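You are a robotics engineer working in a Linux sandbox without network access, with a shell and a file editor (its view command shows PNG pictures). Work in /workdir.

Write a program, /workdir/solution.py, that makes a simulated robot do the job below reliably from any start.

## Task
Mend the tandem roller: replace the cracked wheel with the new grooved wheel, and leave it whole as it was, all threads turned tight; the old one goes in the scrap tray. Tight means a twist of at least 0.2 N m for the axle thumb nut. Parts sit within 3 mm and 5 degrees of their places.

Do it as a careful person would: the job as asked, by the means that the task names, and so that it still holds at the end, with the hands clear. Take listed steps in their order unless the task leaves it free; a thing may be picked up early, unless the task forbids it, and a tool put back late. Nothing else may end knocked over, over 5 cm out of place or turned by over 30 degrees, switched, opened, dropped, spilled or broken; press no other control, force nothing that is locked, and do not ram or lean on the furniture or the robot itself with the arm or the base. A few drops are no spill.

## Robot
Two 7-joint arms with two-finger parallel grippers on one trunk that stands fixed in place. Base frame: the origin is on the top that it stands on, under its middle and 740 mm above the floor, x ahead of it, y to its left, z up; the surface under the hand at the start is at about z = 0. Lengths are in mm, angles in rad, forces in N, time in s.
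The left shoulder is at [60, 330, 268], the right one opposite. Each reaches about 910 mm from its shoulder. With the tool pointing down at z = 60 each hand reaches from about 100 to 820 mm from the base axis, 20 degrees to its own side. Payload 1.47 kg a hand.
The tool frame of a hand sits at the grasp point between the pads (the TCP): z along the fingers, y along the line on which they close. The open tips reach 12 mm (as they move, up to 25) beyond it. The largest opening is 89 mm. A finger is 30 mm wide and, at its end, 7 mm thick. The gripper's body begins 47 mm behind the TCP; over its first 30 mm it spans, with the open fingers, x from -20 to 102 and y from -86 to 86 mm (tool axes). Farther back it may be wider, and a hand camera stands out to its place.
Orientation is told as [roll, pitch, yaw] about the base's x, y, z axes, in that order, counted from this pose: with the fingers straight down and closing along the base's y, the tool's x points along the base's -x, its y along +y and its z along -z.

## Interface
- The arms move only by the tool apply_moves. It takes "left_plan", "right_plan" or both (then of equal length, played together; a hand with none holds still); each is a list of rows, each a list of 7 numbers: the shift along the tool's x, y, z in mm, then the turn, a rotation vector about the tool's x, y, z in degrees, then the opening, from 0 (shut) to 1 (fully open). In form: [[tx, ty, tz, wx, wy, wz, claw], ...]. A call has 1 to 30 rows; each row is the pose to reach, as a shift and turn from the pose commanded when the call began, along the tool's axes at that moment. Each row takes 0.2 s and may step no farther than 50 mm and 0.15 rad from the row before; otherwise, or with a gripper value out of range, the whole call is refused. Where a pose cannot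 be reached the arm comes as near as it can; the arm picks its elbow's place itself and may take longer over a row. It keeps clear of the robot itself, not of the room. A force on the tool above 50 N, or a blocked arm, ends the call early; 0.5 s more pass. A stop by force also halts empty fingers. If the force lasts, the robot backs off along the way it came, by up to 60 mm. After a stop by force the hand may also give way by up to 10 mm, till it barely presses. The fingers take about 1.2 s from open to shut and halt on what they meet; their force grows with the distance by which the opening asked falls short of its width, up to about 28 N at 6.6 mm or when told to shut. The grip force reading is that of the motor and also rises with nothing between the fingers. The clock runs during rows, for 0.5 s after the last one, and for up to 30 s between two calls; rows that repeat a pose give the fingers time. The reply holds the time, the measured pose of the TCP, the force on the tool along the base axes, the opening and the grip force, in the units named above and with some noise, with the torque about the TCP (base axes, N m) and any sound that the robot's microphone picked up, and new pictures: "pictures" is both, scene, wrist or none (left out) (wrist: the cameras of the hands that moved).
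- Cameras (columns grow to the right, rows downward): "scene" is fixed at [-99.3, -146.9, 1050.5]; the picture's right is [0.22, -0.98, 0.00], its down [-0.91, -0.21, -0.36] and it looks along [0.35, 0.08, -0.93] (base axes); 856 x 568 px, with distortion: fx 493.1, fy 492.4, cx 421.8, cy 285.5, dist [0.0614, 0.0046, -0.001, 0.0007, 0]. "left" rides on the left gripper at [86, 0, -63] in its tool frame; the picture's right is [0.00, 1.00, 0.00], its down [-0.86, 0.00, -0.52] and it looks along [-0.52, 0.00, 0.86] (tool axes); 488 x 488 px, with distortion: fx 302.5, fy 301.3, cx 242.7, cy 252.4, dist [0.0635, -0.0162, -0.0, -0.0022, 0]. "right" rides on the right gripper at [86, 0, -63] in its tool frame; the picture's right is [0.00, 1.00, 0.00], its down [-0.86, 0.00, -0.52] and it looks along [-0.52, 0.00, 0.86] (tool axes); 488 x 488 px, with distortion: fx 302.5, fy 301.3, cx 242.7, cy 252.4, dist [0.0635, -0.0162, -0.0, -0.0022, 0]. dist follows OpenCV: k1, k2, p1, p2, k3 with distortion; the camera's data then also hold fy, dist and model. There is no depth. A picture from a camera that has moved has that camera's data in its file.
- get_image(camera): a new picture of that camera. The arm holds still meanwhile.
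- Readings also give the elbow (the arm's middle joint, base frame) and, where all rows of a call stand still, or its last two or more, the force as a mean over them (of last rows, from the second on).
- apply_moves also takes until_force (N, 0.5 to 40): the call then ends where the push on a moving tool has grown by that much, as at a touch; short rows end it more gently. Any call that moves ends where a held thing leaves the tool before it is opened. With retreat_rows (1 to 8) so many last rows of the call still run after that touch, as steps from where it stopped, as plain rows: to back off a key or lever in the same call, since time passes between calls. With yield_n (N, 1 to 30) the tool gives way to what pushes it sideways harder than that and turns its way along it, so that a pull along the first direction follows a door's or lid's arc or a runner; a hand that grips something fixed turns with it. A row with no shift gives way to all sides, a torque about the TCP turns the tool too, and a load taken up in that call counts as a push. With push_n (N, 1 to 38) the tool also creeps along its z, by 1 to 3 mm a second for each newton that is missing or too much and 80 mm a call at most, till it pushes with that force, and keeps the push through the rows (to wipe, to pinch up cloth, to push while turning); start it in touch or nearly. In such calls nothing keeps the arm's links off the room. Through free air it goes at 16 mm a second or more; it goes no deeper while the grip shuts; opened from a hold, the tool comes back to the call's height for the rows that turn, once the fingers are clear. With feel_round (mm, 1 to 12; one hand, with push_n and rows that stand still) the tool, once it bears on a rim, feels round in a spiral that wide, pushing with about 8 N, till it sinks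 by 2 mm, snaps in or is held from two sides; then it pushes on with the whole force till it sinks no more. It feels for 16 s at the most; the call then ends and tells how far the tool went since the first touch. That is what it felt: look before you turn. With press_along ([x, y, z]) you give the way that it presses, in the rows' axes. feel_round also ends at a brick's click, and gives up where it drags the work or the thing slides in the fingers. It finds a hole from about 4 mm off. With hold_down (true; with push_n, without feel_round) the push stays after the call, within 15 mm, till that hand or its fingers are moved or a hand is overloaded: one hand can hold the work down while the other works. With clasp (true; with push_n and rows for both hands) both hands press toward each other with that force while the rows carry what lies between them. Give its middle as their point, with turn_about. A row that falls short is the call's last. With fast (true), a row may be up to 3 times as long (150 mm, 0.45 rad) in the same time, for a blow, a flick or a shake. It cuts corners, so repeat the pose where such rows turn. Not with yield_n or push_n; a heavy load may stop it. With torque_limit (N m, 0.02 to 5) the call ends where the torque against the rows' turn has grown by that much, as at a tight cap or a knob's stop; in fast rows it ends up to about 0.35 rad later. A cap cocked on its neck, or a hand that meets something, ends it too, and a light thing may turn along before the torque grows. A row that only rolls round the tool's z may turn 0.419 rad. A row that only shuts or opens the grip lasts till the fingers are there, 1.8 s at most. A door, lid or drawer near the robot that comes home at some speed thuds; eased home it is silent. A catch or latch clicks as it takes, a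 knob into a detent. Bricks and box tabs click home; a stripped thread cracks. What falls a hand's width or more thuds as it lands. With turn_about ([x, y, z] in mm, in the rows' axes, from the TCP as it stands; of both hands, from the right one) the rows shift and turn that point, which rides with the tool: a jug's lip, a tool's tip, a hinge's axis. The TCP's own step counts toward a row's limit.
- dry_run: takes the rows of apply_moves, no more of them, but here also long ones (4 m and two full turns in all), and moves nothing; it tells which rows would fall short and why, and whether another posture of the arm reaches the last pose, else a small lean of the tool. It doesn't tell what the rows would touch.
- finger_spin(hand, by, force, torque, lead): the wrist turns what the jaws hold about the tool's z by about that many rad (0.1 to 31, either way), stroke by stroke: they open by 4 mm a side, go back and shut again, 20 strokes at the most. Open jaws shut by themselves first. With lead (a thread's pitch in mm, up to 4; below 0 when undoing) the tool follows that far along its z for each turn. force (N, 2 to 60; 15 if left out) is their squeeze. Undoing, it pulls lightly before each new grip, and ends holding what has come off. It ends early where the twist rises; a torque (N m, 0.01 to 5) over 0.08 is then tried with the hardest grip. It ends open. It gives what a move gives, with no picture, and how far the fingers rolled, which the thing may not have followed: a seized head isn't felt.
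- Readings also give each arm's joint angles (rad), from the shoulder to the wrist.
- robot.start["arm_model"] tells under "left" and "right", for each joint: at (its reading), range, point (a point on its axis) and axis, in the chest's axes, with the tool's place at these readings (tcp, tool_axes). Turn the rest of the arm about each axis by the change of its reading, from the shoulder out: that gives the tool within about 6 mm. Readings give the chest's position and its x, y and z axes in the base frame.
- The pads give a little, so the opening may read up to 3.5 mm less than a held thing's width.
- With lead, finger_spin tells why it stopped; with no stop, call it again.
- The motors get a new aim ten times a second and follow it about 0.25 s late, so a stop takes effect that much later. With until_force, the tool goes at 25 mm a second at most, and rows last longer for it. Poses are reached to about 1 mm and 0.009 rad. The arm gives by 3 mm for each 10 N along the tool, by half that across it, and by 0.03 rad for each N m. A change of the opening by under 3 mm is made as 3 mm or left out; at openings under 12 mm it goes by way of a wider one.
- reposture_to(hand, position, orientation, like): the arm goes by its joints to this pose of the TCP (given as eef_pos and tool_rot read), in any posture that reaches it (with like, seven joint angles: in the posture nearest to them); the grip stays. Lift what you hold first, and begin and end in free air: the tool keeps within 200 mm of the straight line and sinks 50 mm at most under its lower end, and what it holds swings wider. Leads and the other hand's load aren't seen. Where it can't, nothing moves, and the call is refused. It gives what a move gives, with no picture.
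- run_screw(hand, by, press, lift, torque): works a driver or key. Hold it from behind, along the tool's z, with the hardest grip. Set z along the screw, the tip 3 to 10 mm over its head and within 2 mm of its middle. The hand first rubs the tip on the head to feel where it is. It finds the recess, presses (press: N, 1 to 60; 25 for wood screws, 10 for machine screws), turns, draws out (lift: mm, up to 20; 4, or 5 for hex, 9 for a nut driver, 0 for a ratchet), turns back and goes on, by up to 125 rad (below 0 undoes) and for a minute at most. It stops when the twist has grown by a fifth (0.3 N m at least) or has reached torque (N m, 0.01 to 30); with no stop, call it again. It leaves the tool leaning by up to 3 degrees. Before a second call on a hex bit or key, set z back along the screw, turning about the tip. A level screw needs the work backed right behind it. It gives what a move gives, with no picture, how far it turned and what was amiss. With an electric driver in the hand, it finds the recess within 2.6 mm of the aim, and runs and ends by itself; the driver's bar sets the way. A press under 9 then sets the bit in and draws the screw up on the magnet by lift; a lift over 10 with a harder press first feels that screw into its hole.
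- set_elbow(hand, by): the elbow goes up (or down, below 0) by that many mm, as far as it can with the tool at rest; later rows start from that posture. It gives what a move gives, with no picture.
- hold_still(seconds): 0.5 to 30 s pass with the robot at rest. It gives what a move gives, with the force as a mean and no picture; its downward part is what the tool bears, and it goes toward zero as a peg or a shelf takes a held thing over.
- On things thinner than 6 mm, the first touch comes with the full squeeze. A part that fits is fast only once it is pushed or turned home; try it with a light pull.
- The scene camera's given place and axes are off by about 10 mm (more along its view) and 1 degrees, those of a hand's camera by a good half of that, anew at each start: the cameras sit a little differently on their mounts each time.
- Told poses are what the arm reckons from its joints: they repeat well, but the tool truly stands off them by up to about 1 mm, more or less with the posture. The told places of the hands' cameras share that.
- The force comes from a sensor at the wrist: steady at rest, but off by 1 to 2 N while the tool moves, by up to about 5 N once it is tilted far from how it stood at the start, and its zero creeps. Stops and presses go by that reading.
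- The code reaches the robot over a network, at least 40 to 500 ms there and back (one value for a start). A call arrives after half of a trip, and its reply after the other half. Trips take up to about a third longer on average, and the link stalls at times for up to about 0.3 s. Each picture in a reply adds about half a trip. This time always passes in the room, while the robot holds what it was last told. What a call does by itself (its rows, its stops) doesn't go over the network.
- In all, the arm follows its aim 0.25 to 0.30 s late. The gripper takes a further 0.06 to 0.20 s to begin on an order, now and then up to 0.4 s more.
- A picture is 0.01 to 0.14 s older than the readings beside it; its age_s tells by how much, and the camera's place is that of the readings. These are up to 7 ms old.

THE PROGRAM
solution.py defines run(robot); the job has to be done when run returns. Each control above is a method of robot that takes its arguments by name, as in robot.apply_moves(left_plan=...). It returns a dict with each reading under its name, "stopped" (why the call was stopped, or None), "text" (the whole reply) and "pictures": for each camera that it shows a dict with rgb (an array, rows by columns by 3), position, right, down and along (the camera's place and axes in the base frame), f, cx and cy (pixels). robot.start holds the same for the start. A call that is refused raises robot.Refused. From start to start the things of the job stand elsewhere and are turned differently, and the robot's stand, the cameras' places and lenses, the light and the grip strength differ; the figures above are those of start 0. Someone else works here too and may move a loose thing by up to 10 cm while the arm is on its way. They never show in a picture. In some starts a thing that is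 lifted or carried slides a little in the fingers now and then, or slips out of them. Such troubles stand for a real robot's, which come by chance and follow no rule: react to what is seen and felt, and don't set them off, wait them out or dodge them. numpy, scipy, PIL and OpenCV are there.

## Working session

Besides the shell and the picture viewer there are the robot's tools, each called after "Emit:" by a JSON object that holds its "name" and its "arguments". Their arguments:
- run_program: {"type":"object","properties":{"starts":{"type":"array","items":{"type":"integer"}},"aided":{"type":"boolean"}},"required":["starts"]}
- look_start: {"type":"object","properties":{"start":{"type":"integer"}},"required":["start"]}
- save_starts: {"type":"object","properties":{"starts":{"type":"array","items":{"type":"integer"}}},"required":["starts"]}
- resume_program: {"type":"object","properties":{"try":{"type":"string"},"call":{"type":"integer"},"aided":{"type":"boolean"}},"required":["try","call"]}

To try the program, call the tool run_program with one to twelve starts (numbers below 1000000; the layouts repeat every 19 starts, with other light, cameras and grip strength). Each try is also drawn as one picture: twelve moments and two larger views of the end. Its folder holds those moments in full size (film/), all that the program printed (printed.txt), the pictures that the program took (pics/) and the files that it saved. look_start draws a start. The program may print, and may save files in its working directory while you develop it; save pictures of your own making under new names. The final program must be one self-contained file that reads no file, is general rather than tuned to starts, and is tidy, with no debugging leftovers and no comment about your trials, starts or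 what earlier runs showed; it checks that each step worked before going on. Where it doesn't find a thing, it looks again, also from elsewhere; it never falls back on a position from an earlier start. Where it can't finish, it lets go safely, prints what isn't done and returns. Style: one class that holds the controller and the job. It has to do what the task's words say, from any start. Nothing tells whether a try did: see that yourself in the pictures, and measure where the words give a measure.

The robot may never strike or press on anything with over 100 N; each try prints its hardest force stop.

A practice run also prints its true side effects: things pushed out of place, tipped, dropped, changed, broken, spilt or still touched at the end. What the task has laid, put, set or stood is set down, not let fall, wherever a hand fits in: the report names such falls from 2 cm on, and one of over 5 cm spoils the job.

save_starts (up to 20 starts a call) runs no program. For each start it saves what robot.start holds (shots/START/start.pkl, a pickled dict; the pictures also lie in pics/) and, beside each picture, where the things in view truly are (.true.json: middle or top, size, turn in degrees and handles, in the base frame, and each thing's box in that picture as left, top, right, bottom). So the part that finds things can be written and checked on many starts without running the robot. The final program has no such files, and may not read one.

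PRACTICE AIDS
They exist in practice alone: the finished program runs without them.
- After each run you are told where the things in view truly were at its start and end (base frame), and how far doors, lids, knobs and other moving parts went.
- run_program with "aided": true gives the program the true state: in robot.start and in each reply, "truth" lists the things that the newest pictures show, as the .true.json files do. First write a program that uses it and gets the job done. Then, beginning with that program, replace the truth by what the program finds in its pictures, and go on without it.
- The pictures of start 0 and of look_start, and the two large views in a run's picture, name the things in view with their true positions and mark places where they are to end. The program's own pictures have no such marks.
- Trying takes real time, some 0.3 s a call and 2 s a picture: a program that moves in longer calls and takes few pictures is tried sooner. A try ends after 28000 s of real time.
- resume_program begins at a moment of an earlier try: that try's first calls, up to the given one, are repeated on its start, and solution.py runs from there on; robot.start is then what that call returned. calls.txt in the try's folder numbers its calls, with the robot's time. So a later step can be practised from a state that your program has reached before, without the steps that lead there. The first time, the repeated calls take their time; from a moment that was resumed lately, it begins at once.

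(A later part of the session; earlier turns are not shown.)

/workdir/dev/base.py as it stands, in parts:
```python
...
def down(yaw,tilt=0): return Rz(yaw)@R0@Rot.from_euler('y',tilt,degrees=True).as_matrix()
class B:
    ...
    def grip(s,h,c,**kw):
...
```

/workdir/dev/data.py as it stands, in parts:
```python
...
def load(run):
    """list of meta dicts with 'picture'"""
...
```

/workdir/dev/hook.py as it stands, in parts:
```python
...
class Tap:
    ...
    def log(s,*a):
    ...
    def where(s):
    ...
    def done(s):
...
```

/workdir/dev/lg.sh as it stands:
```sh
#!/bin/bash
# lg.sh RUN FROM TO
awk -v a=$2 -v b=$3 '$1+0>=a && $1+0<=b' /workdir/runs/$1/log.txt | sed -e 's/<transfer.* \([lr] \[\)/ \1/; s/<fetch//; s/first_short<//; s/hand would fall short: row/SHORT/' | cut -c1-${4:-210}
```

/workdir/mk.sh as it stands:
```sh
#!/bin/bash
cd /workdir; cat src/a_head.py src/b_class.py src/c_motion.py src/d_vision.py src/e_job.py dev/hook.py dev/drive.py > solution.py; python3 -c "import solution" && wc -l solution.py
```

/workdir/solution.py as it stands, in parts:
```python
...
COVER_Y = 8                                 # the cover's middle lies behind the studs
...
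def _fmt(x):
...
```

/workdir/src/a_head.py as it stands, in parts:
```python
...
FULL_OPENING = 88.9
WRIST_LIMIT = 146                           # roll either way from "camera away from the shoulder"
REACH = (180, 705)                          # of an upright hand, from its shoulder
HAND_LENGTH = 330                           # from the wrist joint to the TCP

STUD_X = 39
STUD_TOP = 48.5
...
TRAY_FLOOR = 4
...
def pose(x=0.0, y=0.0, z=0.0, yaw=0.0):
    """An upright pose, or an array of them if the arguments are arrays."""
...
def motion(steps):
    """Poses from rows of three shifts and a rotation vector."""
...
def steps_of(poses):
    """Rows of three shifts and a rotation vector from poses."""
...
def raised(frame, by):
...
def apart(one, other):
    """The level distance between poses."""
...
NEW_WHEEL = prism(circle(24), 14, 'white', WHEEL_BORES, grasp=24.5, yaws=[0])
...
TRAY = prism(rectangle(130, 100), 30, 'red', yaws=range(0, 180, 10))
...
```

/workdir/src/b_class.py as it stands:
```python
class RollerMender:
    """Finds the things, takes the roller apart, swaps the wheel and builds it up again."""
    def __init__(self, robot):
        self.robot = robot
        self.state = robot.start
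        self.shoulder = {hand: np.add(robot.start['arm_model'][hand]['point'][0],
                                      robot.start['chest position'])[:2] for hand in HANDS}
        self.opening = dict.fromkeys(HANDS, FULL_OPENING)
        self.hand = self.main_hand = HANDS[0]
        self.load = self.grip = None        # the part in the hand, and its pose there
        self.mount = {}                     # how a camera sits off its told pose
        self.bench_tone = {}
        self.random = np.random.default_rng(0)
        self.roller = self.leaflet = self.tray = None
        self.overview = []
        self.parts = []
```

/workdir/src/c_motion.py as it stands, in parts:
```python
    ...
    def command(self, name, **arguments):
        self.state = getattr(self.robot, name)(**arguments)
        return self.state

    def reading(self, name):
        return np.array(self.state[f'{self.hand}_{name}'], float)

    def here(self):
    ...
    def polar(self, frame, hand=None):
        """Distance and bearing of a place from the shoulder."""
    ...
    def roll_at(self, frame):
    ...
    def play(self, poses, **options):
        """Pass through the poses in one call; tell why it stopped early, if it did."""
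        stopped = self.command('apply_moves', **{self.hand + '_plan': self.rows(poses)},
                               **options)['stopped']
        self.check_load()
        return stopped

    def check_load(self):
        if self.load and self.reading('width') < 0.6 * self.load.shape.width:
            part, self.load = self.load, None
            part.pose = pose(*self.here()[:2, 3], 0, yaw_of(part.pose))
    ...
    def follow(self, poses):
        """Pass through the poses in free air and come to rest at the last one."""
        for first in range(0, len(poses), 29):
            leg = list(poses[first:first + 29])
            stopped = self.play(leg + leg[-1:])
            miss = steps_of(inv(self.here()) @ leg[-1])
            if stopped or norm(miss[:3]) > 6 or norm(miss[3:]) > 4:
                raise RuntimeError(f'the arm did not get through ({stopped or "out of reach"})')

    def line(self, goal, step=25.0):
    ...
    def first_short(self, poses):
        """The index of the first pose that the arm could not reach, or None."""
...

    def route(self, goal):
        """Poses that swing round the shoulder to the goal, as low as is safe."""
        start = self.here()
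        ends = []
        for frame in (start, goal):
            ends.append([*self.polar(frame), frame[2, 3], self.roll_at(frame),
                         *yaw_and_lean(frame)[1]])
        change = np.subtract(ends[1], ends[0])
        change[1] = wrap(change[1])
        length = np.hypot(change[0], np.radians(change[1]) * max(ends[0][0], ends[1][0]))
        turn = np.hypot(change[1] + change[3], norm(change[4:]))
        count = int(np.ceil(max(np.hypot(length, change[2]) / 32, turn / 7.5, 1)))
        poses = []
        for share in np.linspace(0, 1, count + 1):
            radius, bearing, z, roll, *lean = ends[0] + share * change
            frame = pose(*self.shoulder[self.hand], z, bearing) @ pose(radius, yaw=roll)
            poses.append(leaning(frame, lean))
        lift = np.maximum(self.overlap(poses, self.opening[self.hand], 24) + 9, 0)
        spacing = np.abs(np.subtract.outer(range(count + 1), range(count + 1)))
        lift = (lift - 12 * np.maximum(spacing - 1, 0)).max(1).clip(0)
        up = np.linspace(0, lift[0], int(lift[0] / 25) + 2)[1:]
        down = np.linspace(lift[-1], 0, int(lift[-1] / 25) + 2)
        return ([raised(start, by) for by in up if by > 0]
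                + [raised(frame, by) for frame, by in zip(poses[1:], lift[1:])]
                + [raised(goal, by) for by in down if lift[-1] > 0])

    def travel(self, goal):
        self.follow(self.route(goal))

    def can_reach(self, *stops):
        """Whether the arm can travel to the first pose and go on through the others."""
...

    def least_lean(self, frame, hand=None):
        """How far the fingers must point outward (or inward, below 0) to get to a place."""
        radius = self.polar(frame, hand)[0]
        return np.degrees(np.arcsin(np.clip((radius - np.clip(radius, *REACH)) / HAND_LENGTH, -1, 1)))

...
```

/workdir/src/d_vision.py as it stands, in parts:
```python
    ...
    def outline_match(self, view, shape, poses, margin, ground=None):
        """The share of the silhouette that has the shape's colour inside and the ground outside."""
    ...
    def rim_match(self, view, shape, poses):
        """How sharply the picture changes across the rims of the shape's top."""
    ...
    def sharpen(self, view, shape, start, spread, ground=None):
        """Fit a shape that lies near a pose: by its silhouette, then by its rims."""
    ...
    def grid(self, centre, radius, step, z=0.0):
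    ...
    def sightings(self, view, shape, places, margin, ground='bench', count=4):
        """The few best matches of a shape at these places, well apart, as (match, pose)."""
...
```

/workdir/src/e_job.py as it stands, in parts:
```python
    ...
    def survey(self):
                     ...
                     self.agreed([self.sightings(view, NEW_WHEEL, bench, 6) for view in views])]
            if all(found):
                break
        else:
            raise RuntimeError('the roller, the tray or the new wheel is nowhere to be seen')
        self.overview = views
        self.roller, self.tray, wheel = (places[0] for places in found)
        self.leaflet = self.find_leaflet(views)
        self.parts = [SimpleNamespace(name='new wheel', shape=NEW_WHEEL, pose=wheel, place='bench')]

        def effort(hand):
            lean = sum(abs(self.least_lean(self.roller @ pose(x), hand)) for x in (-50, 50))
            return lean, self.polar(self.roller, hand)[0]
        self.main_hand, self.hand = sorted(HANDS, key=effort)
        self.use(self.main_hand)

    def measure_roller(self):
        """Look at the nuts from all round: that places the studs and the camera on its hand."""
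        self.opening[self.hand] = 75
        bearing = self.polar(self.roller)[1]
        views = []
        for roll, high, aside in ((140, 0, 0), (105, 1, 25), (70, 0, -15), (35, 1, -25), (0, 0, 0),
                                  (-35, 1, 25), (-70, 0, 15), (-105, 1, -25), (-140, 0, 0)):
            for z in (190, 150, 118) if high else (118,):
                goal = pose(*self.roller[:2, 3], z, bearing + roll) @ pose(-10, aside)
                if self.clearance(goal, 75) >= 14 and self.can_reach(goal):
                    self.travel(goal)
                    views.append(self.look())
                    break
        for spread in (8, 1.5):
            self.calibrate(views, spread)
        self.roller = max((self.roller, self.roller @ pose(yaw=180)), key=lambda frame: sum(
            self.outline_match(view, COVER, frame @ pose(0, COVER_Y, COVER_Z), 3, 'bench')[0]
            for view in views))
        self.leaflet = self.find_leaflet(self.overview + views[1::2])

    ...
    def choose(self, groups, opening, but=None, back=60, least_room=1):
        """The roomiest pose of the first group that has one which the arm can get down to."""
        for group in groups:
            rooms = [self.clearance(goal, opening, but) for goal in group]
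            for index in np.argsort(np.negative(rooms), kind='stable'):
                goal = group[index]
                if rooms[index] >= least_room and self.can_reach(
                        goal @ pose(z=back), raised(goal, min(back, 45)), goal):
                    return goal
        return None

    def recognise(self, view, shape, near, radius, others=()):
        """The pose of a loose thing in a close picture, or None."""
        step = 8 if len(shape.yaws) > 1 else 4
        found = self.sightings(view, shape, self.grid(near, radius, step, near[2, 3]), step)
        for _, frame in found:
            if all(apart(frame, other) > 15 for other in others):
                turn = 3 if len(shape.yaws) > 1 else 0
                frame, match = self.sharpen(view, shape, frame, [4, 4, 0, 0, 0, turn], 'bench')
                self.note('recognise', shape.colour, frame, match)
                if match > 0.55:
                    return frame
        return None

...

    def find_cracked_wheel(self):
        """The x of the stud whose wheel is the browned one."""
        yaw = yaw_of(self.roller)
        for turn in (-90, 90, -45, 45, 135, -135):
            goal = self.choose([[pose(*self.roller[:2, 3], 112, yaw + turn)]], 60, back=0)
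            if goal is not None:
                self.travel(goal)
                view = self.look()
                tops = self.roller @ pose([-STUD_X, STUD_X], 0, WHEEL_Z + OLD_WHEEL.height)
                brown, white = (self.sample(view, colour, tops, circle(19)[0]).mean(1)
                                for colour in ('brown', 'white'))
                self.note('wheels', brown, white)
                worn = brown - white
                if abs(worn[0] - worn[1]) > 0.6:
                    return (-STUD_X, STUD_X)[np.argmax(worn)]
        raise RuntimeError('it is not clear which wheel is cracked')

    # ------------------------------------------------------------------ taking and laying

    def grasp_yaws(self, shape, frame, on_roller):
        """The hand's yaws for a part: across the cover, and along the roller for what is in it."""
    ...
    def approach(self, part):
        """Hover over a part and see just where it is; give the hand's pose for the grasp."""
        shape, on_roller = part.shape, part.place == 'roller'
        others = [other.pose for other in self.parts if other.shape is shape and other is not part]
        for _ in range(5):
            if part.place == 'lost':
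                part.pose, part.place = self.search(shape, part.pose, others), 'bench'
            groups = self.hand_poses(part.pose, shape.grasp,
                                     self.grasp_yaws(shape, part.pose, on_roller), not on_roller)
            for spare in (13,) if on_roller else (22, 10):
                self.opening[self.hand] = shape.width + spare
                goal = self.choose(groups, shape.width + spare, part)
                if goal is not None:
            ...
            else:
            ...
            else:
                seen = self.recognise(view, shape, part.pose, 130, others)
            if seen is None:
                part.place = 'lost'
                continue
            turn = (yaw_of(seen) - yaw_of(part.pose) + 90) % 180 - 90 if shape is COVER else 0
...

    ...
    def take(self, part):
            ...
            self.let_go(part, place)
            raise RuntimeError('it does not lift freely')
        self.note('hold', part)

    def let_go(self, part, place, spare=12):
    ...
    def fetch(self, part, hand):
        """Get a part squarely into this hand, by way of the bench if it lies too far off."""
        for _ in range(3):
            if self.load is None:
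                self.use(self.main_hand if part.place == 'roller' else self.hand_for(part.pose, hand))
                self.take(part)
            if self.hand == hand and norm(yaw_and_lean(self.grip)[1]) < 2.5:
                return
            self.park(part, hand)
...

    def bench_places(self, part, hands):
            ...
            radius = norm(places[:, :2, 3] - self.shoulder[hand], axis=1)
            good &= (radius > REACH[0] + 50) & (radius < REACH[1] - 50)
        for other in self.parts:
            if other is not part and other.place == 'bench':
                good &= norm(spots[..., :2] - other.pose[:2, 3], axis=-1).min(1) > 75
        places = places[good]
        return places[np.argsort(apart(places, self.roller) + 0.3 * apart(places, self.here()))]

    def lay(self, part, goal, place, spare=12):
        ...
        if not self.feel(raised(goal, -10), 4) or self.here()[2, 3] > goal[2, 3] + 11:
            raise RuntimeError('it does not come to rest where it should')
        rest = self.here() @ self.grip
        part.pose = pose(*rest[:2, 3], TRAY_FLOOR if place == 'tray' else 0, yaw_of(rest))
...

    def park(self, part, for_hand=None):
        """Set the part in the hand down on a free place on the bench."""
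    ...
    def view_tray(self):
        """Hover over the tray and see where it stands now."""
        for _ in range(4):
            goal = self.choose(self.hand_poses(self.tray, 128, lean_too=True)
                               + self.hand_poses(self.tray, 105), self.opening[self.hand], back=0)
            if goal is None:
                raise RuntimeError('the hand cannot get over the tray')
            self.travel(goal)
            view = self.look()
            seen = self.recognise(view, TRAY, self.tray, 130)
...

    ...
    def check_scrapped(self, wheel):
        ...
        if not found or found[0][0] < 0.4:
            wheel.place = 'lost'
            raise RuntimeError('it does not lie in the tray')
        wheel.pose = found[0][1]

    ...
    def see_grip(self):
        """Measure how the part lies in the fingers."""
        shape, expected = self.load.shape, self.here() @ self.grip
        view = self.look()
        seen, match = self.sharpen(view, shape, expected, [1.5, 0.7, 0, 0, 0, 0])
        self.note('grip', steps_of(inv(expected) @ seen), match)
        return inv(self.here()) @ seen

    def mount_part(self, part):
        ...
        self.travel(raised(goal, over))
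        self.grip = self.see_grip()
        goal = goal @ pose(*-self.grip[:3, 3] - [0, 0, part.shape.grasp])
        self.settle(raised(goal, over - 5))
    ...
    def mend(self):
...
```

```bash
cd /workdir && dev/lg.sh 013_start0 222 245 260; echo; tail -30 runs/013_start5/log.txt | cut -c1-300
```

```text
222 335.4 apply_ feel<lay<park l [235.8, 1.2, 26.0] yaw 179.9 lean 0.0 F [0.3, -0.4, 0.7] Tz 0.01 w 22.0 g 27.9 q [1.6, 0.1, -0.5, 2.6, 0.1, 0.4, -2.2] stopped in row 9 (left hand): the force on the tool changed by as much as was asked; the commanded pose now 
223 336.7 apply_ jaws<let_go<lay<park l [235.8, 1.3, 25.9] yaw -179.6 lean 0.0 F [-0.1, 0.0, -0.2] Tz 0.01 w 33.8 g 0.0 q [1.6, 0.1, -0.5, 2.6, 0.1, 0.4, -2.2]
224 337.9 apply_ follow<let_go<lay<park l [235.4, 1.1, 71.6] yaw -179.6 lean 0.1 F [0.0, -0.2, 0.1] Tz 0.0 w 33.8 g 0.1 q [1.6, -0.0, -0.5, 2.6, -0.0, 0.6, -2.0]
225 337.9 dry can_reach<choose<approach
226 340.1 apply_ follow<travel<approach<take l [136.1, 140.5, 90.2] yaw -179.7 lean 0.2 F [-0.4, 0.2, 0.2] Tz 0.0 w 60.8 g 0.0 q [1.4, -0.8, -0.3, 3.1, -0.3, 0.9, -1.7]
227 340.1 pic left look<approach<take
227 340.1 ## on roller brown <135.3 140.6 6.0 y-89.7 l0.0> 0.83
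227 340.1    truth cracked[136.0, 140.0, 13.0]y-90.0t0
228 341.5 apply_ follow<settle<take l [134.3, 140.9, 53.0] yaw -179.7 lean 0.2 F [0.3, 0.3, 0.1] Tz 0.0 w 60.8 g 0.0 q [1.4, -0.7, -0.4, 3.2, -0.4, 0.7, -1.7]
229 342.5 apply_ follow<settle<take l [135.6, 140.2, 51.7] yaw -179.7 lean 0.2 F [-0.5, 0.0, 0.3] Tz 0.01 w 60.8 g 0.0 q [1.4, -0.6, -0.4, 3.2, -0.4, 0.6, -1.7]
230 343.6 apply_ follow<settle<take l [135.7, 140.7, 53.0] yaw -179.7 lean 0.5 F [-0.2, -0.1, 0.0] Tz 0.0 w 60.8 g 0.1 q [1.4, -0.7, -0.4, 3.2, -0.4, 0.6, -1.7]
231 345.4 apply_ feel<take l [135.4, 141.1, 30.8] yaw -179.7 lean 0.4 F [-0.4, -0.1, 0.1] Tz 0.0 w 60.8 g 0.0 q [1.5, -0.5, -0.5, 3.2, -0.5, 0.5, -1.7]
232 346.4 apply_ follow<settle<take l [134.8, 139.8, 29.6] yaw -179.7 lean 0.3 F [0.1, 0.1, 0.1] Tz 0.01 w 60.8 g 0.0 q [1.5, -0.5, -0.5, 3.2, -0.5, 0.5, -1.6]
233 347.5 apply_ follow<settle<take l [135.5, 141.4, 30.7] yaw -179.7 lean 0.5 F [0.1, -0.3, 0.6] Tz 0.01 w 60.8 g 0.0 q [1.5, -0.5, -0.5, 3.2, -0.5, 0.5, -1.6]
234 348.5 apply_ follow<settle<take l [135.8, 140.4, 30.7] yaw -179.7 lean 0.3 F [-0.1, -0.4, 0.4] Tz 0.01 w 60.8 g 0.1 q [1.5, -0.5, -0.5, 3.2, -0.5, 0.5, -1.6]
235 350.3 apply_ jaws<close_on<take l [135.8, 140.2, 30.8] yaw -179.7 lean 0.2 F [-0.2, 0.0, 0.7] Tz 0.01 w 47.9 g 26.8 q [1.5, -0.5, -0.5, 3.2, -0.5, 0.5, -1.6]
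236 350.3 pic left look<note<take
236 350.3 ## hold cracked wheel
236 350.3    truth cracked[136.0, 140.0, 13.0]y-90.0t0
237 353.0 apply_ feel<take l [135.4, 140.7, 62.0] yaw -179.7 lean 0.2 F [-0.4, 0.1, 0.1] Tz 0.01 w 31.0 g 1.9 q [1.5, -0.7, -0.5, 3.1, -0.5, 0.7, -1.6] stopped in row 11 (left hand): the held thing left the tool; the commanded pose is now the measured one
238 353.9 apply_ feel<take l [135.7, 139.7, 62.3] yaw -179.7 lean 0.1 F [-0.2, -2.8, -0.2] Tz 0.01 w 5.8 g 27.4 q [1.5, -0.7, -0.5, 3.1, -0.5, 0.7, -1.6] stopped in row 2 (left hand): the force on the tool changed by as much as was asked; the commanded pose no
238 353.9 ## TROUBLE cracked wheel the cracked wheel left the fingers
239 355.1 apply_ jaws<back_off l [135.4, 140.7, 62.4] yaw -179.7 lean 0.1 F [-0.1, 0.1, 0.2] Tz 0.0 w 18.0 g 0.1 q [1.5, -0.7, -0.5, 3.1, -0.5, 0.7, -1.6]
240 357.1 apply_ feel<back_off l [135.4, 140.5, 89.5] yaw -179.8 lean 0.1 F [0.3, 0.2, 0.0] Tz 0.0 w 18.0 g 0.1 q [1.5, -0.9, -0.4, 3.1, -0.4, 0.9, -1.6]
241 357.1 dry can_reach<choose<search
242 361.1 apply_ follow<travel<search<approach l [155.8, 88.1, 210.1] yaw -68.1 lean 0.3 F [-0.4, 0.2, 0.1] Tz 0.0 w 88.9 g 0.0 q [1.2, -0.7, 0.0, 2.7, 0.0, 1.2, -0.0]
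243 361.1 pic left look<search<approach<take
243 361.1 ## recognise brown <134.3 142.9 0.0 y0.0 l0.0> 0.27
243 361.1    truth grooved[135.0, 62.0, 13.0]y-90.0t0 spacer [135.0, 62.0, 25.0]y-90.0t0
244 361.1 dry can_reach<choose<search
245 364.9 apply_ follow<travel<search<approach l [156.7, 88.6, 210.3] yaw 31.6 lean 0.2 F [-0.2, 0.0, -0.4] Tz 0.01 w 88.9 g 0.0 q [0.7, -0.8, 0.4, 2.7, 0.3, 1.2, 1.5]

310 542.9 dry first_short<can_reach<choose<approach right hand would fall short: row 1, 2, 3, 4, 5 (row 1: the arm would meet the robot's body; short by 24.0 mm and 0.349 rad; another posture of the arm reaches the last pose)
310 542.9 ## TROUBLE cover the hand cannot get at it
311 542.9 dry first_short<can_reach<choose<approach right hand would fall short: row 1, 2, 3, 4, 5 (row 1: the arm would meet the robot's body; short by 24.0 mm and 0.349 rad; another posture of the arm reaches the last pose)
311 542.9 ## TROUBLE cover the hand cannot get at it
311 542.9 Traceback (most recent call last):
  File "solution.py", line 1018, in transfer
    self.fetch(part, hand or self.main_hand)
    ~~~~~~~~~~^^^^^^^^^^^^^^^^^^^^^^^^^^^^^^
  File "solution.py", line 785, in fetch
    self.take(part)
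    ~~~~~~~~~^^^^^^
  File "solution.py", line 753, in take
    goal = self.approach(part)
  File "solution.py", line 726, in approach
    raise RuntimeError('the hand cannot get at it')
RuntimeError: the hand cannot get at it

The above exception was the direct cause of the following exception:

Traceback (most recent call last):
  File "solution.py", line 1116, in run
    try: m.mend(); print('DONE',end=' ')
         ~~~~~~^^
  File "solution.py", line 1042, in mend
    self.transfer(part, self.park)
    ~~~~~~~~~~~~~^^^^^^^^^^^^^^^^^
  File "solution.py", line 1023, in transfer
    raise RuntimeError(f'{part.name}: {trouble}') from trouble
RuntimeError: cover: the hand cannot get at it
```

```bash
cd /workdir && dev/lg.sh 013_start5 285 306 420; grep -n "dry.*SHORT\|dry.*short" runs/013_start5/log.txt | cut -c1-250 | head -30
```

```text
285 507.2 apply_ roll<regrip<undo<take r [185.4, 210.8, 70.7] yaw -63.2 lean 0.4 F [0.3, 0.4, -1.0] Tz 0.02 w 37.9 g 0.1 q [1.4, 0.5, -0.1, 1.9, 0.1, 0.8, 2.4]
286 508.6 apply_ follow<settle<regrip<undo r [185.5, 210.6, 69.6] yaw -63.1 lean 0.4 F [0.2, 0.6, -1.0] Tz 0.01 w 37.9 g 0.1 q [1.4, 0.5, -0.1, 1.9, 0.0, 0.8, 2.4]
287 510.0 apply_ follow<settle<regrip<undo r [185.4, 211.6, 70.8] yaw -63.1 lean 0.4 F [0.2, 0.4, -1.1] Tz 0.01 w 37.9 g 0.0 q [1.4, 0.5, -0.1, 1.9, 0.1, 0.8, 2.4]
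288 511.3 apply_ follow<settle<regrip<undo r [185.4, 211.3, 69.6] yaw -63.1 lean 0.4 F [0.2, 0.4, -0.9] Tz 0.02 w 37.9 g 0.1 q [1.4, 0.5, -0.1, 1.9, 0.0, 0.8, 2.4]
289 513.1 apply_ jaws<close_on<regrip<undo r [185.3, 211.4, 69.7] yaw -63.1 lean 0.2 F [0.0, 0.4, -0.8] Tz 0.02 w 26.7 g 27.9 q [1.4, 0.5, -0.1, 1.9, 0.0, 0.8, 2.4]
290 515.9 apply_ roll<stroke<undo<take r [185.8, 210.8, 70.0] yaw 106.6 lean 0.1 F [0.2, 0.1, -1.0] Tz 0.02 w 26.7 g 27.4 q [0.9, 0.5, 0.4, 1.9, -0.3, 0.8, -0.3]
291 518.2 apply_ feel<undo<take r [185.6, 210.7, 76.2] yaw 106.6 lean 0.1 F [0.2, 0.3, -1.6] Tz 0.01 w 26.7 g 27.7 q [0.9, 0.5, 0.5, 1.9, -0.3, 0.8, -0.3]
292 518.2 pic right look<note<take
292 518.2 ## hold thumb nut
292 518.2    truth grooved[186.0, 211.0, 13.0]y-90.0t0 carriag[193.0, 250.0, 34.0]y-90.0t0 axle th[185.0, 211.0, 58.0]y-40.0t0
293 520.6 apply_ feel<take r [185.2, 211.0, 83.7] yaw 106.6 lean 0.1 F [0.2, 0.4, -1.6] Tz 0.01 w 26.7 g 27.5 q [0.9, 0.5, 0.5, 1.9, -0.3, 0.8, -0.3]
294 520.6 pic right look<note<take
294 520.6 ## hold thumb nut
294 520.6    truth grooved[186.0, 211.0, 13.0]y-90.0t0 carriag[193.0, 250.0, 34.0]y-90.0t0 axle th[185.0, 212.0, 65.0]y-40.0t0
295 520.6 dry can_reach<choose<park right SHORT 2, 3, 4, 5, 6 (row 2: the arm would meet the robot's body; short by 24.0 mm and 0.367 rad; another posture of the arm reaches the last pose)
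296 520.6 dry can_reach<choose<park
297 526.7 apply_ follow<travel<lay<park r [105.1, 190.2, 72.1] yaw 0.0 lean 0.2 F [0.3, 0.3, -1.5] Tz 0.01 w 26.7 g 28.0 q [1.3, 0.4, 0.2, 2.0, -0.1, 0.7, 1.6]
298 529.6 apply_ feel<lay<park r [105.0, 190.4, 38.3] yaw 0.0 lean 0.2 F [0.2, 0.4, -1.5] Tz 0.02 w 26.7 g 27.9 q [1.3, 0.5, 0.2, 2.0, -0.1, 0.7, 1.6]
299 532.4 apply_ feel<lay<park r [104.8, 190.8, 26.6] yaw 0.0 lean 0.2 F [0.2, 0.5, -0.9] Tz 0.01 w 26.7 g 28.1 q [1.3, 0.5, 0.2, 2.0, -0.1, 0.6, 1.6] stopped in row 9 (right hand): the force on the tool changed by as much as was asked; the commanded pose now lies on the row's line, as far along as the tool got
300 534.0 apply_ jaws<let_go<lay<park r [104.8, 190.8, 26.5] yaw 0.0 lean 0.2 F [0.1, 0.2, -1.0] Tz 0.02 w 38.8 g 0.0 q [1.3, 0.5, 0.2, 2.0, -0.1, 0.6, 1.6]
301 535.6 apply_ follow<let_go<lay<park r [104.7, 189.9, 71.7] yaw 0.0 lean 0.1 F [0.0, 0.1, -1.2] Tz 0.02 w 38.8 g 0.0 q [1.3, 0.4, 0.2, 2.0, -0.1, 0.7, 1.6]
302 535.6 dry can_reach<choose<approach
303 538.0 apply_ follow<travel<approach<take r [126.6, 207.4, 85.9] yaw 23.6 lean 0.3 F [0.6, 0.2, -1.3] Tz 0.01 w 58.8 g 0.1 q [1.2, 0.4, 0.3, 1.9, -0.2, 0.8, 1.1] stops so far: 1 stopped in row 5 (right hand): the arm was blocked (arm near the robot's body); the commanded pose is now the measured one
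303 538.0 ## TROUBLE cover the arm did not get through (stopped in row 5 (right hand): the arm was blocked (arm near the robot's body); the commanded pose is now the measured one)
304 539.5 apply_ feel<back_off r [125.5, 207.2, 89.8] yaw 23.6 lean 0.2 F [0.2, 0.2, -1.1] Tz 0.02 w 58.8 g 0.1 q [1.2, 0.4, 0.3, 1.9, -0.2, 0.8, 1.1] stops so far: 1
305 539.5 dry can_reach<choose<approach right SHORT 1, 2, 3, 4, 5 (row 1: the arm would meet the robot's body; short by 24.0 mm and 0.349 rad; another posture of the arm reaches the last pose)
305 539.5 ## TROUBLE cover the hand cannot get at it
306 541.1 apply_ feel<back_off r [125.5, 207.2, 89.6] yaw 23.6 lean 0.2 F [0.2, 0.3, -1.1] Tz 0.02 w 58.8 g 0.1 q [1.2, 0.4, 0.3, 1.9, -0.2, 0.8, 1.1] stops so far: 1
38:37 68.6 dry first_short<can_reach<measure_roller<mend right hand would fall short: row 7, 8 (row 7: the arm would meet the robot's body; short by 10.0 mm and 0.489 rad; another posture of the arm reaches the last pose)
39:38 68.6 dry first_short<can_reach<measure_roller<mend right hand would fall short: row 7 (row 7: the arm would meet the robot's body; short by 17.0 mm and 0.82 rad; another posture of the arm reaches the last pose)
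40:39 68.6 dry first_short<can_reach<measure_roller<mend right hand would fall short: row 7 (row 7: the arm would meet the robot's body; short by 17.0 mm and 0.803 rad; another posture of the arm reaches the last pose)
41:40 68.6 dry first_short<can_reach<measure_roller<mend right hand would fall short: row 7 (row 7: the arm would meet the robot's body; short by 17.0 mm and 0.785 rad; another posture of the arm reaches the last pose)
42:41 68.6 dry first_short<can_reach<measure_roller<mend right hand would fall short: row 8 (row 8: the arm would meet the other arm; short by 4.0 mm and 0.017 rad; no clear posture reaches the last pose from here; it does with the tool turned by [-0
43:42 68.6 dry first_short<can_reach<measure_roller<mend
46:45 78.0 dry first_short<can_reach<measure_roller<mend
49:48 81.5 dry first_short<can_reach<measure_roller<mend right hand would fall short: row 2 (row 2: the arm would meet the other arm; short by 26.0 mm and 0.209 rad; no clear posture reaches the last pose from here; it does with the tool turned by [0
50:49 81.5 dry first_short<can_reach<measure_roller<mend right hand would fall short: row 2 (row 2: the arm would meet the other arm; short by 23.0 mm and 0.314 rad; no clear posture reaches the last pose from here; it does with the tool turned by [0
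51:50 81.5 dry first_short<can_reach<measure_roller<mend right hand would fall short: row 2 (row 2: the arm would meet the other arm; short by 15.0 mm and 0.279 rad; no clear posture reaches the last pose from here; it does with the tool turned by [0
52:51 81.5 dry first_short<can_reach<measure_roller<mend
55:54 87.3 dry first_short<can_reach<measure_roller<mend
58:57 90.5 dry first_short<can_reach<measure_roller<mend
64:60 94.0 dry first_short<can_reach<choose<approach right hand would fall short: row 6, 7, 8, 9 (row 6: the arm would meet the robot's body; short by 3.0 mm and 0.192 rad; no clear posture reaches the last pose from here)
65:61 94.0 dry first_short<can_reach<choose<approach right hand would fall short: row 6, 7, 8 (row 6: the arm would meet the robot's body; short by 6.0 mm and 0.349 rad; no clear posture reaches the last pose from here)
66:62 94.0 dry first_short<can_reach<choose<approach right hand would fall short: row 6, 7, 8, 9 (row 6: the arm would meet the robot's body; short by 6.0 mm and 0.436 rad; no clear posture reaches the last pose from here)
67:63 94.0 dry first_short<can_reach<choose<approach right hand would fall short: row 5, 6, 7 (row 5: the arm would meet the robot's body; short by 2.0 mm and 0.105 rad; no clear posture reaches the last pose from here)
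68:64 94.0 dry first_short<can_reach<choose<approach right hand would fall short: row 6, 7, 8, 9, 10 (row 6: the arm would meet the robot's body; short by 3.0 mm and 0.279 rad; another posture of the arm reaches the last pose)
69:65 94.0 dry first_short<can_reach<choose<approach
79:73 112.7 dry first_short<roll_range<undo<take
80:74 112.7 dry first_short<roll_range<undo<take right hand would fall short: row 3, 4, 5, 6, 7, 8, 9, 10, 11, 12, 13, 14, 15, 16, 17, 18, 19, 20 (row 3: the arm would meet the robot's body; short by 0.0 mm and 0.192 rad; no clear posture reaches th
215:205 345.2 dry first_short<can_reach<choose<park
221:211 357.7 dry first_short<can_reach<choose<approach
230:218 368.9 dry first_short<roll_range<undo<take
231:219 368.9 dry first_short<roll_range<undo<take right hand would fall short: row 6, 7, 8, 9, 10, 11, 12, 13, 14, 15 (row 6: the arm would meet the robot's body; short by 0.0 mm and 0.157 rad; another posture of the arm reaches the last pose)
311:295 520.6 dry first_short<can_reach<choose<park right hand would fall short: row 2, 3, 4, 5, 6 (row 2: the arm would meet the robot's body; short by 24.0 mm and 0.367 rad; another posture of the arm reaches the last pose)
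312:296 520.6 dry first_short<can_reach<choose<park
318:302 535.6 dry first_short<can_reach<choose<approach
322:305 539.5 dry first_short<can_reach<choose<approach right hand would fall short: row 1, 2, 3, 4, 5 (row 1: the arm would meet the robot's body; short by 24.0 mm and 0.349 rad; another posture of the arm reaches the last pose)
325:307 541.1 dry first_short<can_reach<choose<approach right hand would fall short: row 1, 2, 3, 4, 5 (row 1: the arm would meet the robot's body; short by 24.0 mm and 0.349 rad; another posture of the arm reaches the last pose)
```

```bash
cd /workdir && python3 - <<'E'
import json,glob
for s in range(19):
    T={}
    for f in glob.glob(f'shots/{s}/pics/*.true.json'):
        d=json.load(open(f))
        for t in (d if isinstance(d,list) else d.get('things',d)):
            if 'centre' in t: T.setdefault(t['name'],set()).add((round(t['centre'][0]),round(t['centre'][1]),round(t['centre'][2]),round(t.get('yaw',0))))
    print(s,{k[:9]:sorted(v) for k,v in T.items() if k in('carriage cover','scrap tray','grooved wheel','leaflet')})
E
```

```text
0 {'grooved w': [(135, 61, 13, -90), (317, 239, 7, 117)], 'carriage ': [(143, 100, 34, -90)], 'leaflet': [(494, 183, 133, -85)], 'scrap tra': [(120, -200, 15, -90)]}
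1 {'grooved w': [(511, 65, 13, 180), (679, 167, 7, 22)], 'carriage ': [(550, 57, 34, 180)], 'scrap tra': [(250, 80, 15, 180)], 'leaflet': [(667, -162, 133, -175)]}
2 {'grooved w': [(185, 61, 13, -90), (269, 237, 7, 64)], 'carriage ': [(193, 100, 34, -90)], 'leaflet': [(517, 10, 133, -89)], 'scrap tra': [(170, -200, 15, -90)]}
3 {'grooved w': [(511, 65, 13, 180), (715, 26, 7, 53)], 'carriage ': [(550, 57, 34, -180)], 'leaflet': [(659, -190, 133, -164)], 'scrap tra': [(250, 80, 15, 180)]}
4 {'grooved w': [(511, 65, 13, 180), (622, 153, 7, 89)], 'carriage ': [(550, 57, 34, 180)], 'leaflet': [(595, -148, 133, 178)], 'scrap tra': [(250, 80, 15, 180)]}
5 {'grooved w': [(185, 211, 13, -90), (296, 436, 7, 127)], 'carriage ': [(193, 250, 34, -90)], 'leaflet': [(523, 240, 133, -97)], 'scrap tra': [(170, -50, 15, -90)]}
6 {'grooved w': [(339, 81, 7, -165), (589, -65, 13, 0)], 'carriage ': [(550, -57, 34, 0)], 'leaflet': [(661, 203, 133, -10)]}
7 {'grooved w': [(511, 65, 13, 180), (609, -55, 7, 27)], 'carriage ': [(550, 57, 34, 180)], 'leaflet': [(674, -222, 133, -175)], 'scrap tra': [(250, 80, 15, 180)]}
8 {'grooved w': [(511, 65, 13, 180), (767, 147, 7, -7)], 'carriage ': [(550, 57, 34, 180)], 'leaflet': [(555, -172, 133, -173)], 'scrap tra': [(250, 80, 15, 180)]}
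9 {'grooved w': [(66, 173, 7, 85), (185, 61, 13, -90)], 'carriage ': [(193, 100, 34, -90)], 'leaflet': [(535, 32, 133, -81)], 'scrap tra': [(170, -200, 15, -90)]}
10 {'grooved w': [(235, -189, 13, -90), (323, 131, 7, -101)], 'carriage ': [(243, -150, 34, -90)], 'leaflet': [(561, -165, 133, -87)], 'scrap tra': [(220, -450, 15, -90)]}
11 {'grooved w': [(511, 65, 13, 180), (703, 144, 7, 60)], 'carriage ': [(550, 57, 34, 180)], 'leaflet': [(648, -177, 133, 164)], 'scrap tra': [(250, 80, 15, 180)]}
12 {'grooved w': [(143, -9, 7, 161), (489, -65, 13, 0)], 'carriage ': [(450, -57, 34, 0)], 'leaflet': [(585, 208, 133, 19)]}
13 {'grooved w': [(511, 65, 13, 180), (729, -6, 7, -125)], 'carriage ': [(550, 57, 34, 180)], 'leaflet': [(660, -200, 133, 167)], 'scrap tra': [(250, 80, 15, 180)]}
14 {'grooved w': [(188, -94, 7, -79), (389, -65, 13, 0)], 'carriage ': [(350, -57, 34, 0)], 'leaflet': [(481, 155, 133, 8)], 'scrap tra': [(650, -80, 15, 0)]}
15 {'grooved w': [(227, -111, 7, -144), (589, -65, 13, 0)], 'carriage ': [(550, -57, 34, 0)], 'leaflet': [(584, 171, 133, -4)]}
16 {'grooved w': [(429, 26, 7, 86), (589, -65, 13, 0)], 'carriage ': [(550, -57, 34, 0)], 'leaflet': [(610, 181, 133, -4)]}
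17 {'grooved w': [(511, 65, 13, 180), (659, -30, 7, 15)], 'carriage ': [(550, 57, 34, 180)], 'scrap tra': [(250, 80, 15, 180)], 'leaflet': [(686, -231, 133, -180)]}
18 {'grooved w': [(185, 211, 13, -90)], 'carriage ': [(193, 250, 34, -90)], 'leaflet': [(469, 329, 133, -78)], 'scrap tra': [(170, -50, 15, -90)]}
```

```bash
cd /workdir && python3 - <<'E'
import re
def sub(f,a,b):
    s=open(f).read(); assert s.count(a)==1,(f,a,s.count(a)); open(f,'w').write(s.replace(a,b))
m='src/c_motion.py'
sub(m,'''        self.state = getattr(self.robot, name)(**arguments)
        return self.state
''','''        try:
            self.state = getattr(self.robot, name)(**arguments)
        except self.robot.Refused as refusal:
            raise RuntimeError(f'a move was refused ({refusal})') from refusal
        return self.state
''')
sub(m,'''        self.check_load()
        return stopped

    def check_load(self):
        if self.load and self.reading('width') < 0.6 * self.load.shape.width:
''','''        if 'left the tool' in (stopped or ''):
            self.command('hold_still', seconds=1.0)
        self.check_load()
        return stopped

    def check_load(self):
        if self.load and self.reading('width') < self.load.shape.width - 7:
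''')
sub(m,'''            leg = list(poses[first:first + 29])
            stopped = self.play(leg + leg[-1:])
            miss = steps_of(inv(self.here()) @ leg[-1])
            if stopped or norm(miss[:3]) > 6 or norm(miss[3:]) > 4:
                raise RuntimeError(f'the arm did not get through ({stopped or "out of reach"})')
''','''            leg = [self.here(), *poses[first:first + 29]]
            stopped = self.play(leg[1:] + leg[-1:])
            misses = norm(steps_of(inv(self.here()) @ np.array(leg)) * [1, 1, 1, 2, 2, 2], axis=1)
            if stopped or misses[-1] > 8:
                back = leg[:max(np.argmin(misses), 1)][::-1]
                self.play([*self.line(back[0]), *back[1:5]])
                raise RuntimeError(f'the arm did not get through ({stopped or "out of reach"})')
''')
sub(m,'''        for _ in range(3):
            miss = steps_of(inv(self.here()) @ goal)
            if norm(miss[:3]) < 0.5 and norm(miss[3:]) < 0.5:
                break
            self.follow(self.line(goal))
''','''        for _ in range(4):
            miss = steps_of(inv(self.here()) @ goal)
            if norm(miss[:2]) < 0.55 and abs(miss[2]) < 0.8 and norm(miss[3:]) < 0.7:
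                break
            small = np.abs(miss) < 1.6
            self.follow(self.line(self.here() @ motion(np.where(small, 0.55, 1) * miss)))
''')
sub(m,'''    def route(self, goal):
        """Poses that swing round the shoulder to the goal, as low as is safe."""
        start = self.here()
        ends = []
''','''    def swing(self, start, goal):
        """Poses that swing round the shoulder from the start to the goal, as low as is safe."""
        ends = []
''')
s=open(m).read()
i=s.index('    def travel(self, goal):'); j=s.index('    def least_lean')
s=s[:i]+'''    def route(self, goal, *onward):
        """A way to the goal that the arm can take and go on from, or None."""
        if abs(self.roll_at(goal)) > WRIST_LIMIT:
            return None
        start = self.here()
        turn = self.roll_at(goal) - self.roll_at(start)
        hub = pose(OPEN_X, np.mean([start[1, 3], goal[1, 3]]), max(start[2, 3], goal[2, 3], 110))
        hub = hub @ pose(yaw=self.polar(hub)[1] + self.roll_at(start))
        for stops in ([], [hub, hub @ pose(yaw=turn)]):
            stops = [start, *stops, goal]
            poses = [frame for ends in zip(stops, stops[1:]) for frame in self.swing(*ends)]
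            tried = poses[::-(1 + len(poses) // 27)][::-1]
            if self.first_short(tried + list(onward)) is None:
                return poses
        return None

    def travel(self, goal):
        poses = self.route(goal)
        if poses is None:
            raise RuntimeError('the arm finds no way there')
        self.follow(poses)

'''+s[j:]
open(m,'w').write(s)
sub('src/a_head.py','''HAND_LENGTH = 330                           # from the wrist joint to the TCP
''','''HAND_LENGTH = 330                           # from the wrist joint to the TCP
OPEN_X = 330                                # this far ahead a hand turns clear of the robot
''')
e='src/e_job.py'
sub(e,"self.can_reach(goal):\n                    self.travel(goal)","self.route(goal):\n                    self.travel(goal)")
sub(e,"rooms[index] >= least_room and self.can_reach(","rooms[index] >= least_room and self.route(")
sub(e,'''            good &= (radius > REACH[0] + 50) & (radius < REACH[1] - 50)
''','''            good &= (radius > REACH[0] + 50) & (radius < REACH[1] - 50)
        for column in (np.zeros(2), *self.shoulder.values()):
            good &= norm(spots[..., :2] - column, axis=-1).min(1) > 215
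        for taken in self.taken:
            good &= apart(places, taken) > 100
''')
sub('src/b_class.py','''        self.parts = []
''','''        self.parts = []
        self.taken = []                     # places on the bench that turned out not to be free
''')
sub(e,'''            raise RuntimeError('it does not come to rest where it should')
''','''            self.taken.append(goal)
            raise RuntimeError('it does not come to rest where it should')
''')
# search with stud / tray rests
s=open(e).read()
i=s.index('    def recognise('); j=s.index('    def find_cracked_wheel')
s=s[:i]+'''    def recognise(self, view, shape, near, radius, others=(), ground='bench'):
        """The pose of a loose thing in a close picture, or None."""
        step = 8 if len(shape.yaws) > 1 else 4
        found = self.sightings(view, shape, self.grid(near, radius, step, near[2, 3]), step, ground)
        for _, frame in found:
            if all(apart(frame, other) > 15 for other in others):
                turn = 3 if len(shape.yaws) > 1 else 0
                frame, match = self.sharpen(view, shape, frame, [4, 4, 0, 0, 0, turn], ground)
                self.note('recognise', shape.colour, frame, match)
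                if match > 0.55:
                    return frame
        return None

    def on_stud(self, view, part):
        """The pose of a part that shows on its stud, at any height, or None."""
        poses = part.seat @ pose(z=np.arange(0, STUD_TOP + 1 - part.seat[2, 3], 0.5))
        matches = self.outline_match(view, part.shape, poses, 2.5)
        best = np.argmax(matches + self.rim_match(view, part.shape, poses))
        self.note('on stud', poses[best], matches[best])
        return poses[best] if matches[best] > 0.6 else None

    def views_round(self, near):
        """Pictures of a place from several sides and from ever higher up."""
        self.opening[self.hand] = 0 if self.load else FULL_OPENING
        radius, bearing = self.polar(near)
        spot = pose(*self.shoulder[self.hand], 0, bearing) @ pose(np.clip(radius, 260, 640))
        for height in (170, 380):
            for roll in (0, 105, -105):
                goal = self.choose([[pose(*spot[:2, 3], height + up, bearing + roll)]
                                    for up in (0, -50, 120)], FULL_OPENING, back=0, least_room=14)
                if goal is not None:
                    self.travel(goal)
                    yield self.look(), 1.3 * height

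    def search(self, part, others):
        """Look for a lost part on its stud, on the bench and in the tray."""
        shape = part.shape
        for view, radius in self.views_round(part.pose):
            for part.place, frame in (
                    ('bench', self.recognise(view, shape, part.pose, radius, others)),
                    ('roller', self.on_stud(view, part)),
                    ('tray', self.recognise(view, shape, raised(self.tray, TRAY_FLOOR), 60, (), 'red'))):
                if frame is not None:
                    part.pose = frame
                    return
            part.place = 'lost'
        raise RuntimeError('it is nowhere to be seen')

'''+s[j:]
open(e,'w').write(s)
sub(e,'''        shape, on_roller = part.shape, part.place == 'roller'
''','''        shape = part.shape
''')
sub(e,'''                part.pose, part.place = self.search(shape, part.pose, others), 'bench'
''','''                self.search(part, others)
            on_roller = part.place == 'roller'
''')
sub(e,'''                seen = self.recognise(view, shape, part.pose, 130, others)
            if seen is None:
                part.place = 'lost'
''','''                seen = self.recognise(view, shape, part.pose, 130, others,
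                                      'red' if part.place == 'tray' else 'bench')
            if seen is None:
                part.place, part.pose[2, 3] = 'lost', 0
''')
sub(e,'''            view = self.look()
            seen = self.recognise(view, TRAY, self.tray, 130)
            expected, self.tray = self.tray, self.search(TRAY, self.tray) if seen is None else seen
            if seen is not None and apart(seen, expected) < 25:
                return view
''','''            view = self.look()
            seen = self.recognise(view, TRAY, self.tray, 130)
            if seen is not None and apart(seen, self.tray) < 25:
                self.tray = seen
                return view
            farther = self.views_round(self.tray)
            while seen is None:
                view, radius = next(farther, (None, 0))
                if view is None:
                    raise RuntimeError('the tray is nowhere to be seen')
                seen = self.recognise(view, TRAY, self.tray, radius)
            self.tray = seen
''')
sub(e,'''            wheel.place = 'lost'
            raise''','''            wheel.place, wheel.pose[2, 3] = 'lost', 0
            raise''')
sub(e,'''        """Measure how the part lies in the fingers."""
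        shape, expected = self.load.shape, self.here() @ self.grip
        view = self.look()
        seen, match = self.sharpen(view, shape, expected, [1.5, 0.7, 0, 0, 0, 0])
        self.note('grip', steps_of(inv(expected) @ seen), match)
        return inv(self.here()) @ seen
''','''        """Check that the part lies in the fingers as it was taken; if it slid, set it down."""
        part, expected = self.load, self.here() @ self.grip
        seen, match = self.sharpen(self.look(), part.shape, expected, [2.5, 0.7, 0, 0, 0, 0])
        shift = (inv(self.here()) @ seen)[0, 3] - self.grip[0, 3]
        self.note('grip', shift, match)
        if abs(shift) > 2.4 or match < 0.45:
            self.park(part)
            raise RuntimeError('it slid in the fingers')
        self.grip[0, 3] += shift / 2
''')
sub(e,"        self.grip = self.see_grip()\n","        self.see_grip()\n")
sub(e,"self.parts = [SimpleNamespace(name='new wheel', shape=NEW_WHEEL, pose=wheel, place='bench')]","self.parts = [SimpleNamespace(name='new wheel', shape=NEW_WHEEL, pose=wheel, place='bench')]")
E
cat > dev/drive.py <<'E'
class Dev(RollerMender):
    def note(s,*a):
        if a[0]=='hold':
            s.look(); s.robot.meta[-1]['grip']=s.grip.copy()
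        s.robot.log('##',*[_fmt(x) for x in a])
        if a[0]=='TROUBLE':
            s.robot.troubles.append(f'{s.robot.n}:{a[1]}:{a[2][:40]}')
            if s.robot.start.get('truth'):
                s.look('scene'); s.look()
                s.robot.log('## all',*[f"{t['name'][:7]}{t['centre']}t{t['tilt']}" for t in s.robot.lasttruth if 'centre' in t and t['name']!='leaflet'])
        if a[0]=='twist': s.robot.troubles.append('tw%.2f'%a[1])
        if a[0] in('recognise','on roller','grip','hold','on stud') and s.robot.lasttruth:
            p=s.here()[:2,3]; T=[t for t in s.robot.lasttruth if 'centre' in t and t['name'] not in('leaflet','tandem roller carriage') and norm(np.array(t['centre'][:2])-p)<45]
            s.robot.log('   truth',*[f"{t['name'][:7]}{t['centre']}y{t['yaw']}t{t['tilt']}" for t in T])
    def look(s,camera=None):
        v=RollerMender.look(s,camera)
        if s.load: s.robot.meta[-1]['grip']=s.grip.copy()
        return v
    def lay(s,part,goal,place,spare=12):
        s.travel(raised(goal,45)); s.note('hold',part); RollerMender.lay(s,part,goal,place,spare)
def run(robot):
    t=Tap(robot); t.troubles=[]; m=Dev(t); t.ctl=m
    try: m.mend(); print('DONE',end=' ')
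    except Exception as e: t.log(_tb.format_exc()); print('FAIL',repr(e)[:200],end=' ')
    print(*t.troubles[:14]); t.done()
E
sed -i "s/        self.note('hold', part)\n        if self.feel/XX/" src/e_job.py && python3 - <<'E'
f='/workdir/src/e_job.py'; s=open(f).read()
s=s.replace("""            raise RuntimeError('it does not lift freely')
        self.note('hold', part)
""","""            raise RuntimeError('it does not lift freely')
""")
open(f,'w').write(s)
E
./mk.sh
```

```text
1173 solution.py
```

```bash
cd /workdir && python3 - <<'E'
f='/workdir/src/e_job.py'; s=open(f).read()
s=s.replace("""            if all(apart(frame, other) > 15 for other in others):
""","""            if all(apart(frame, other) > 20 for other in (*others, self.roller @ pose(y=COVER_Y))):
""")
open(f,'w').write(s)
E
./mk.sh; python3 -m pyflakes solution.py 2>/dev/null | head
```

```text
1173 solution.py
```

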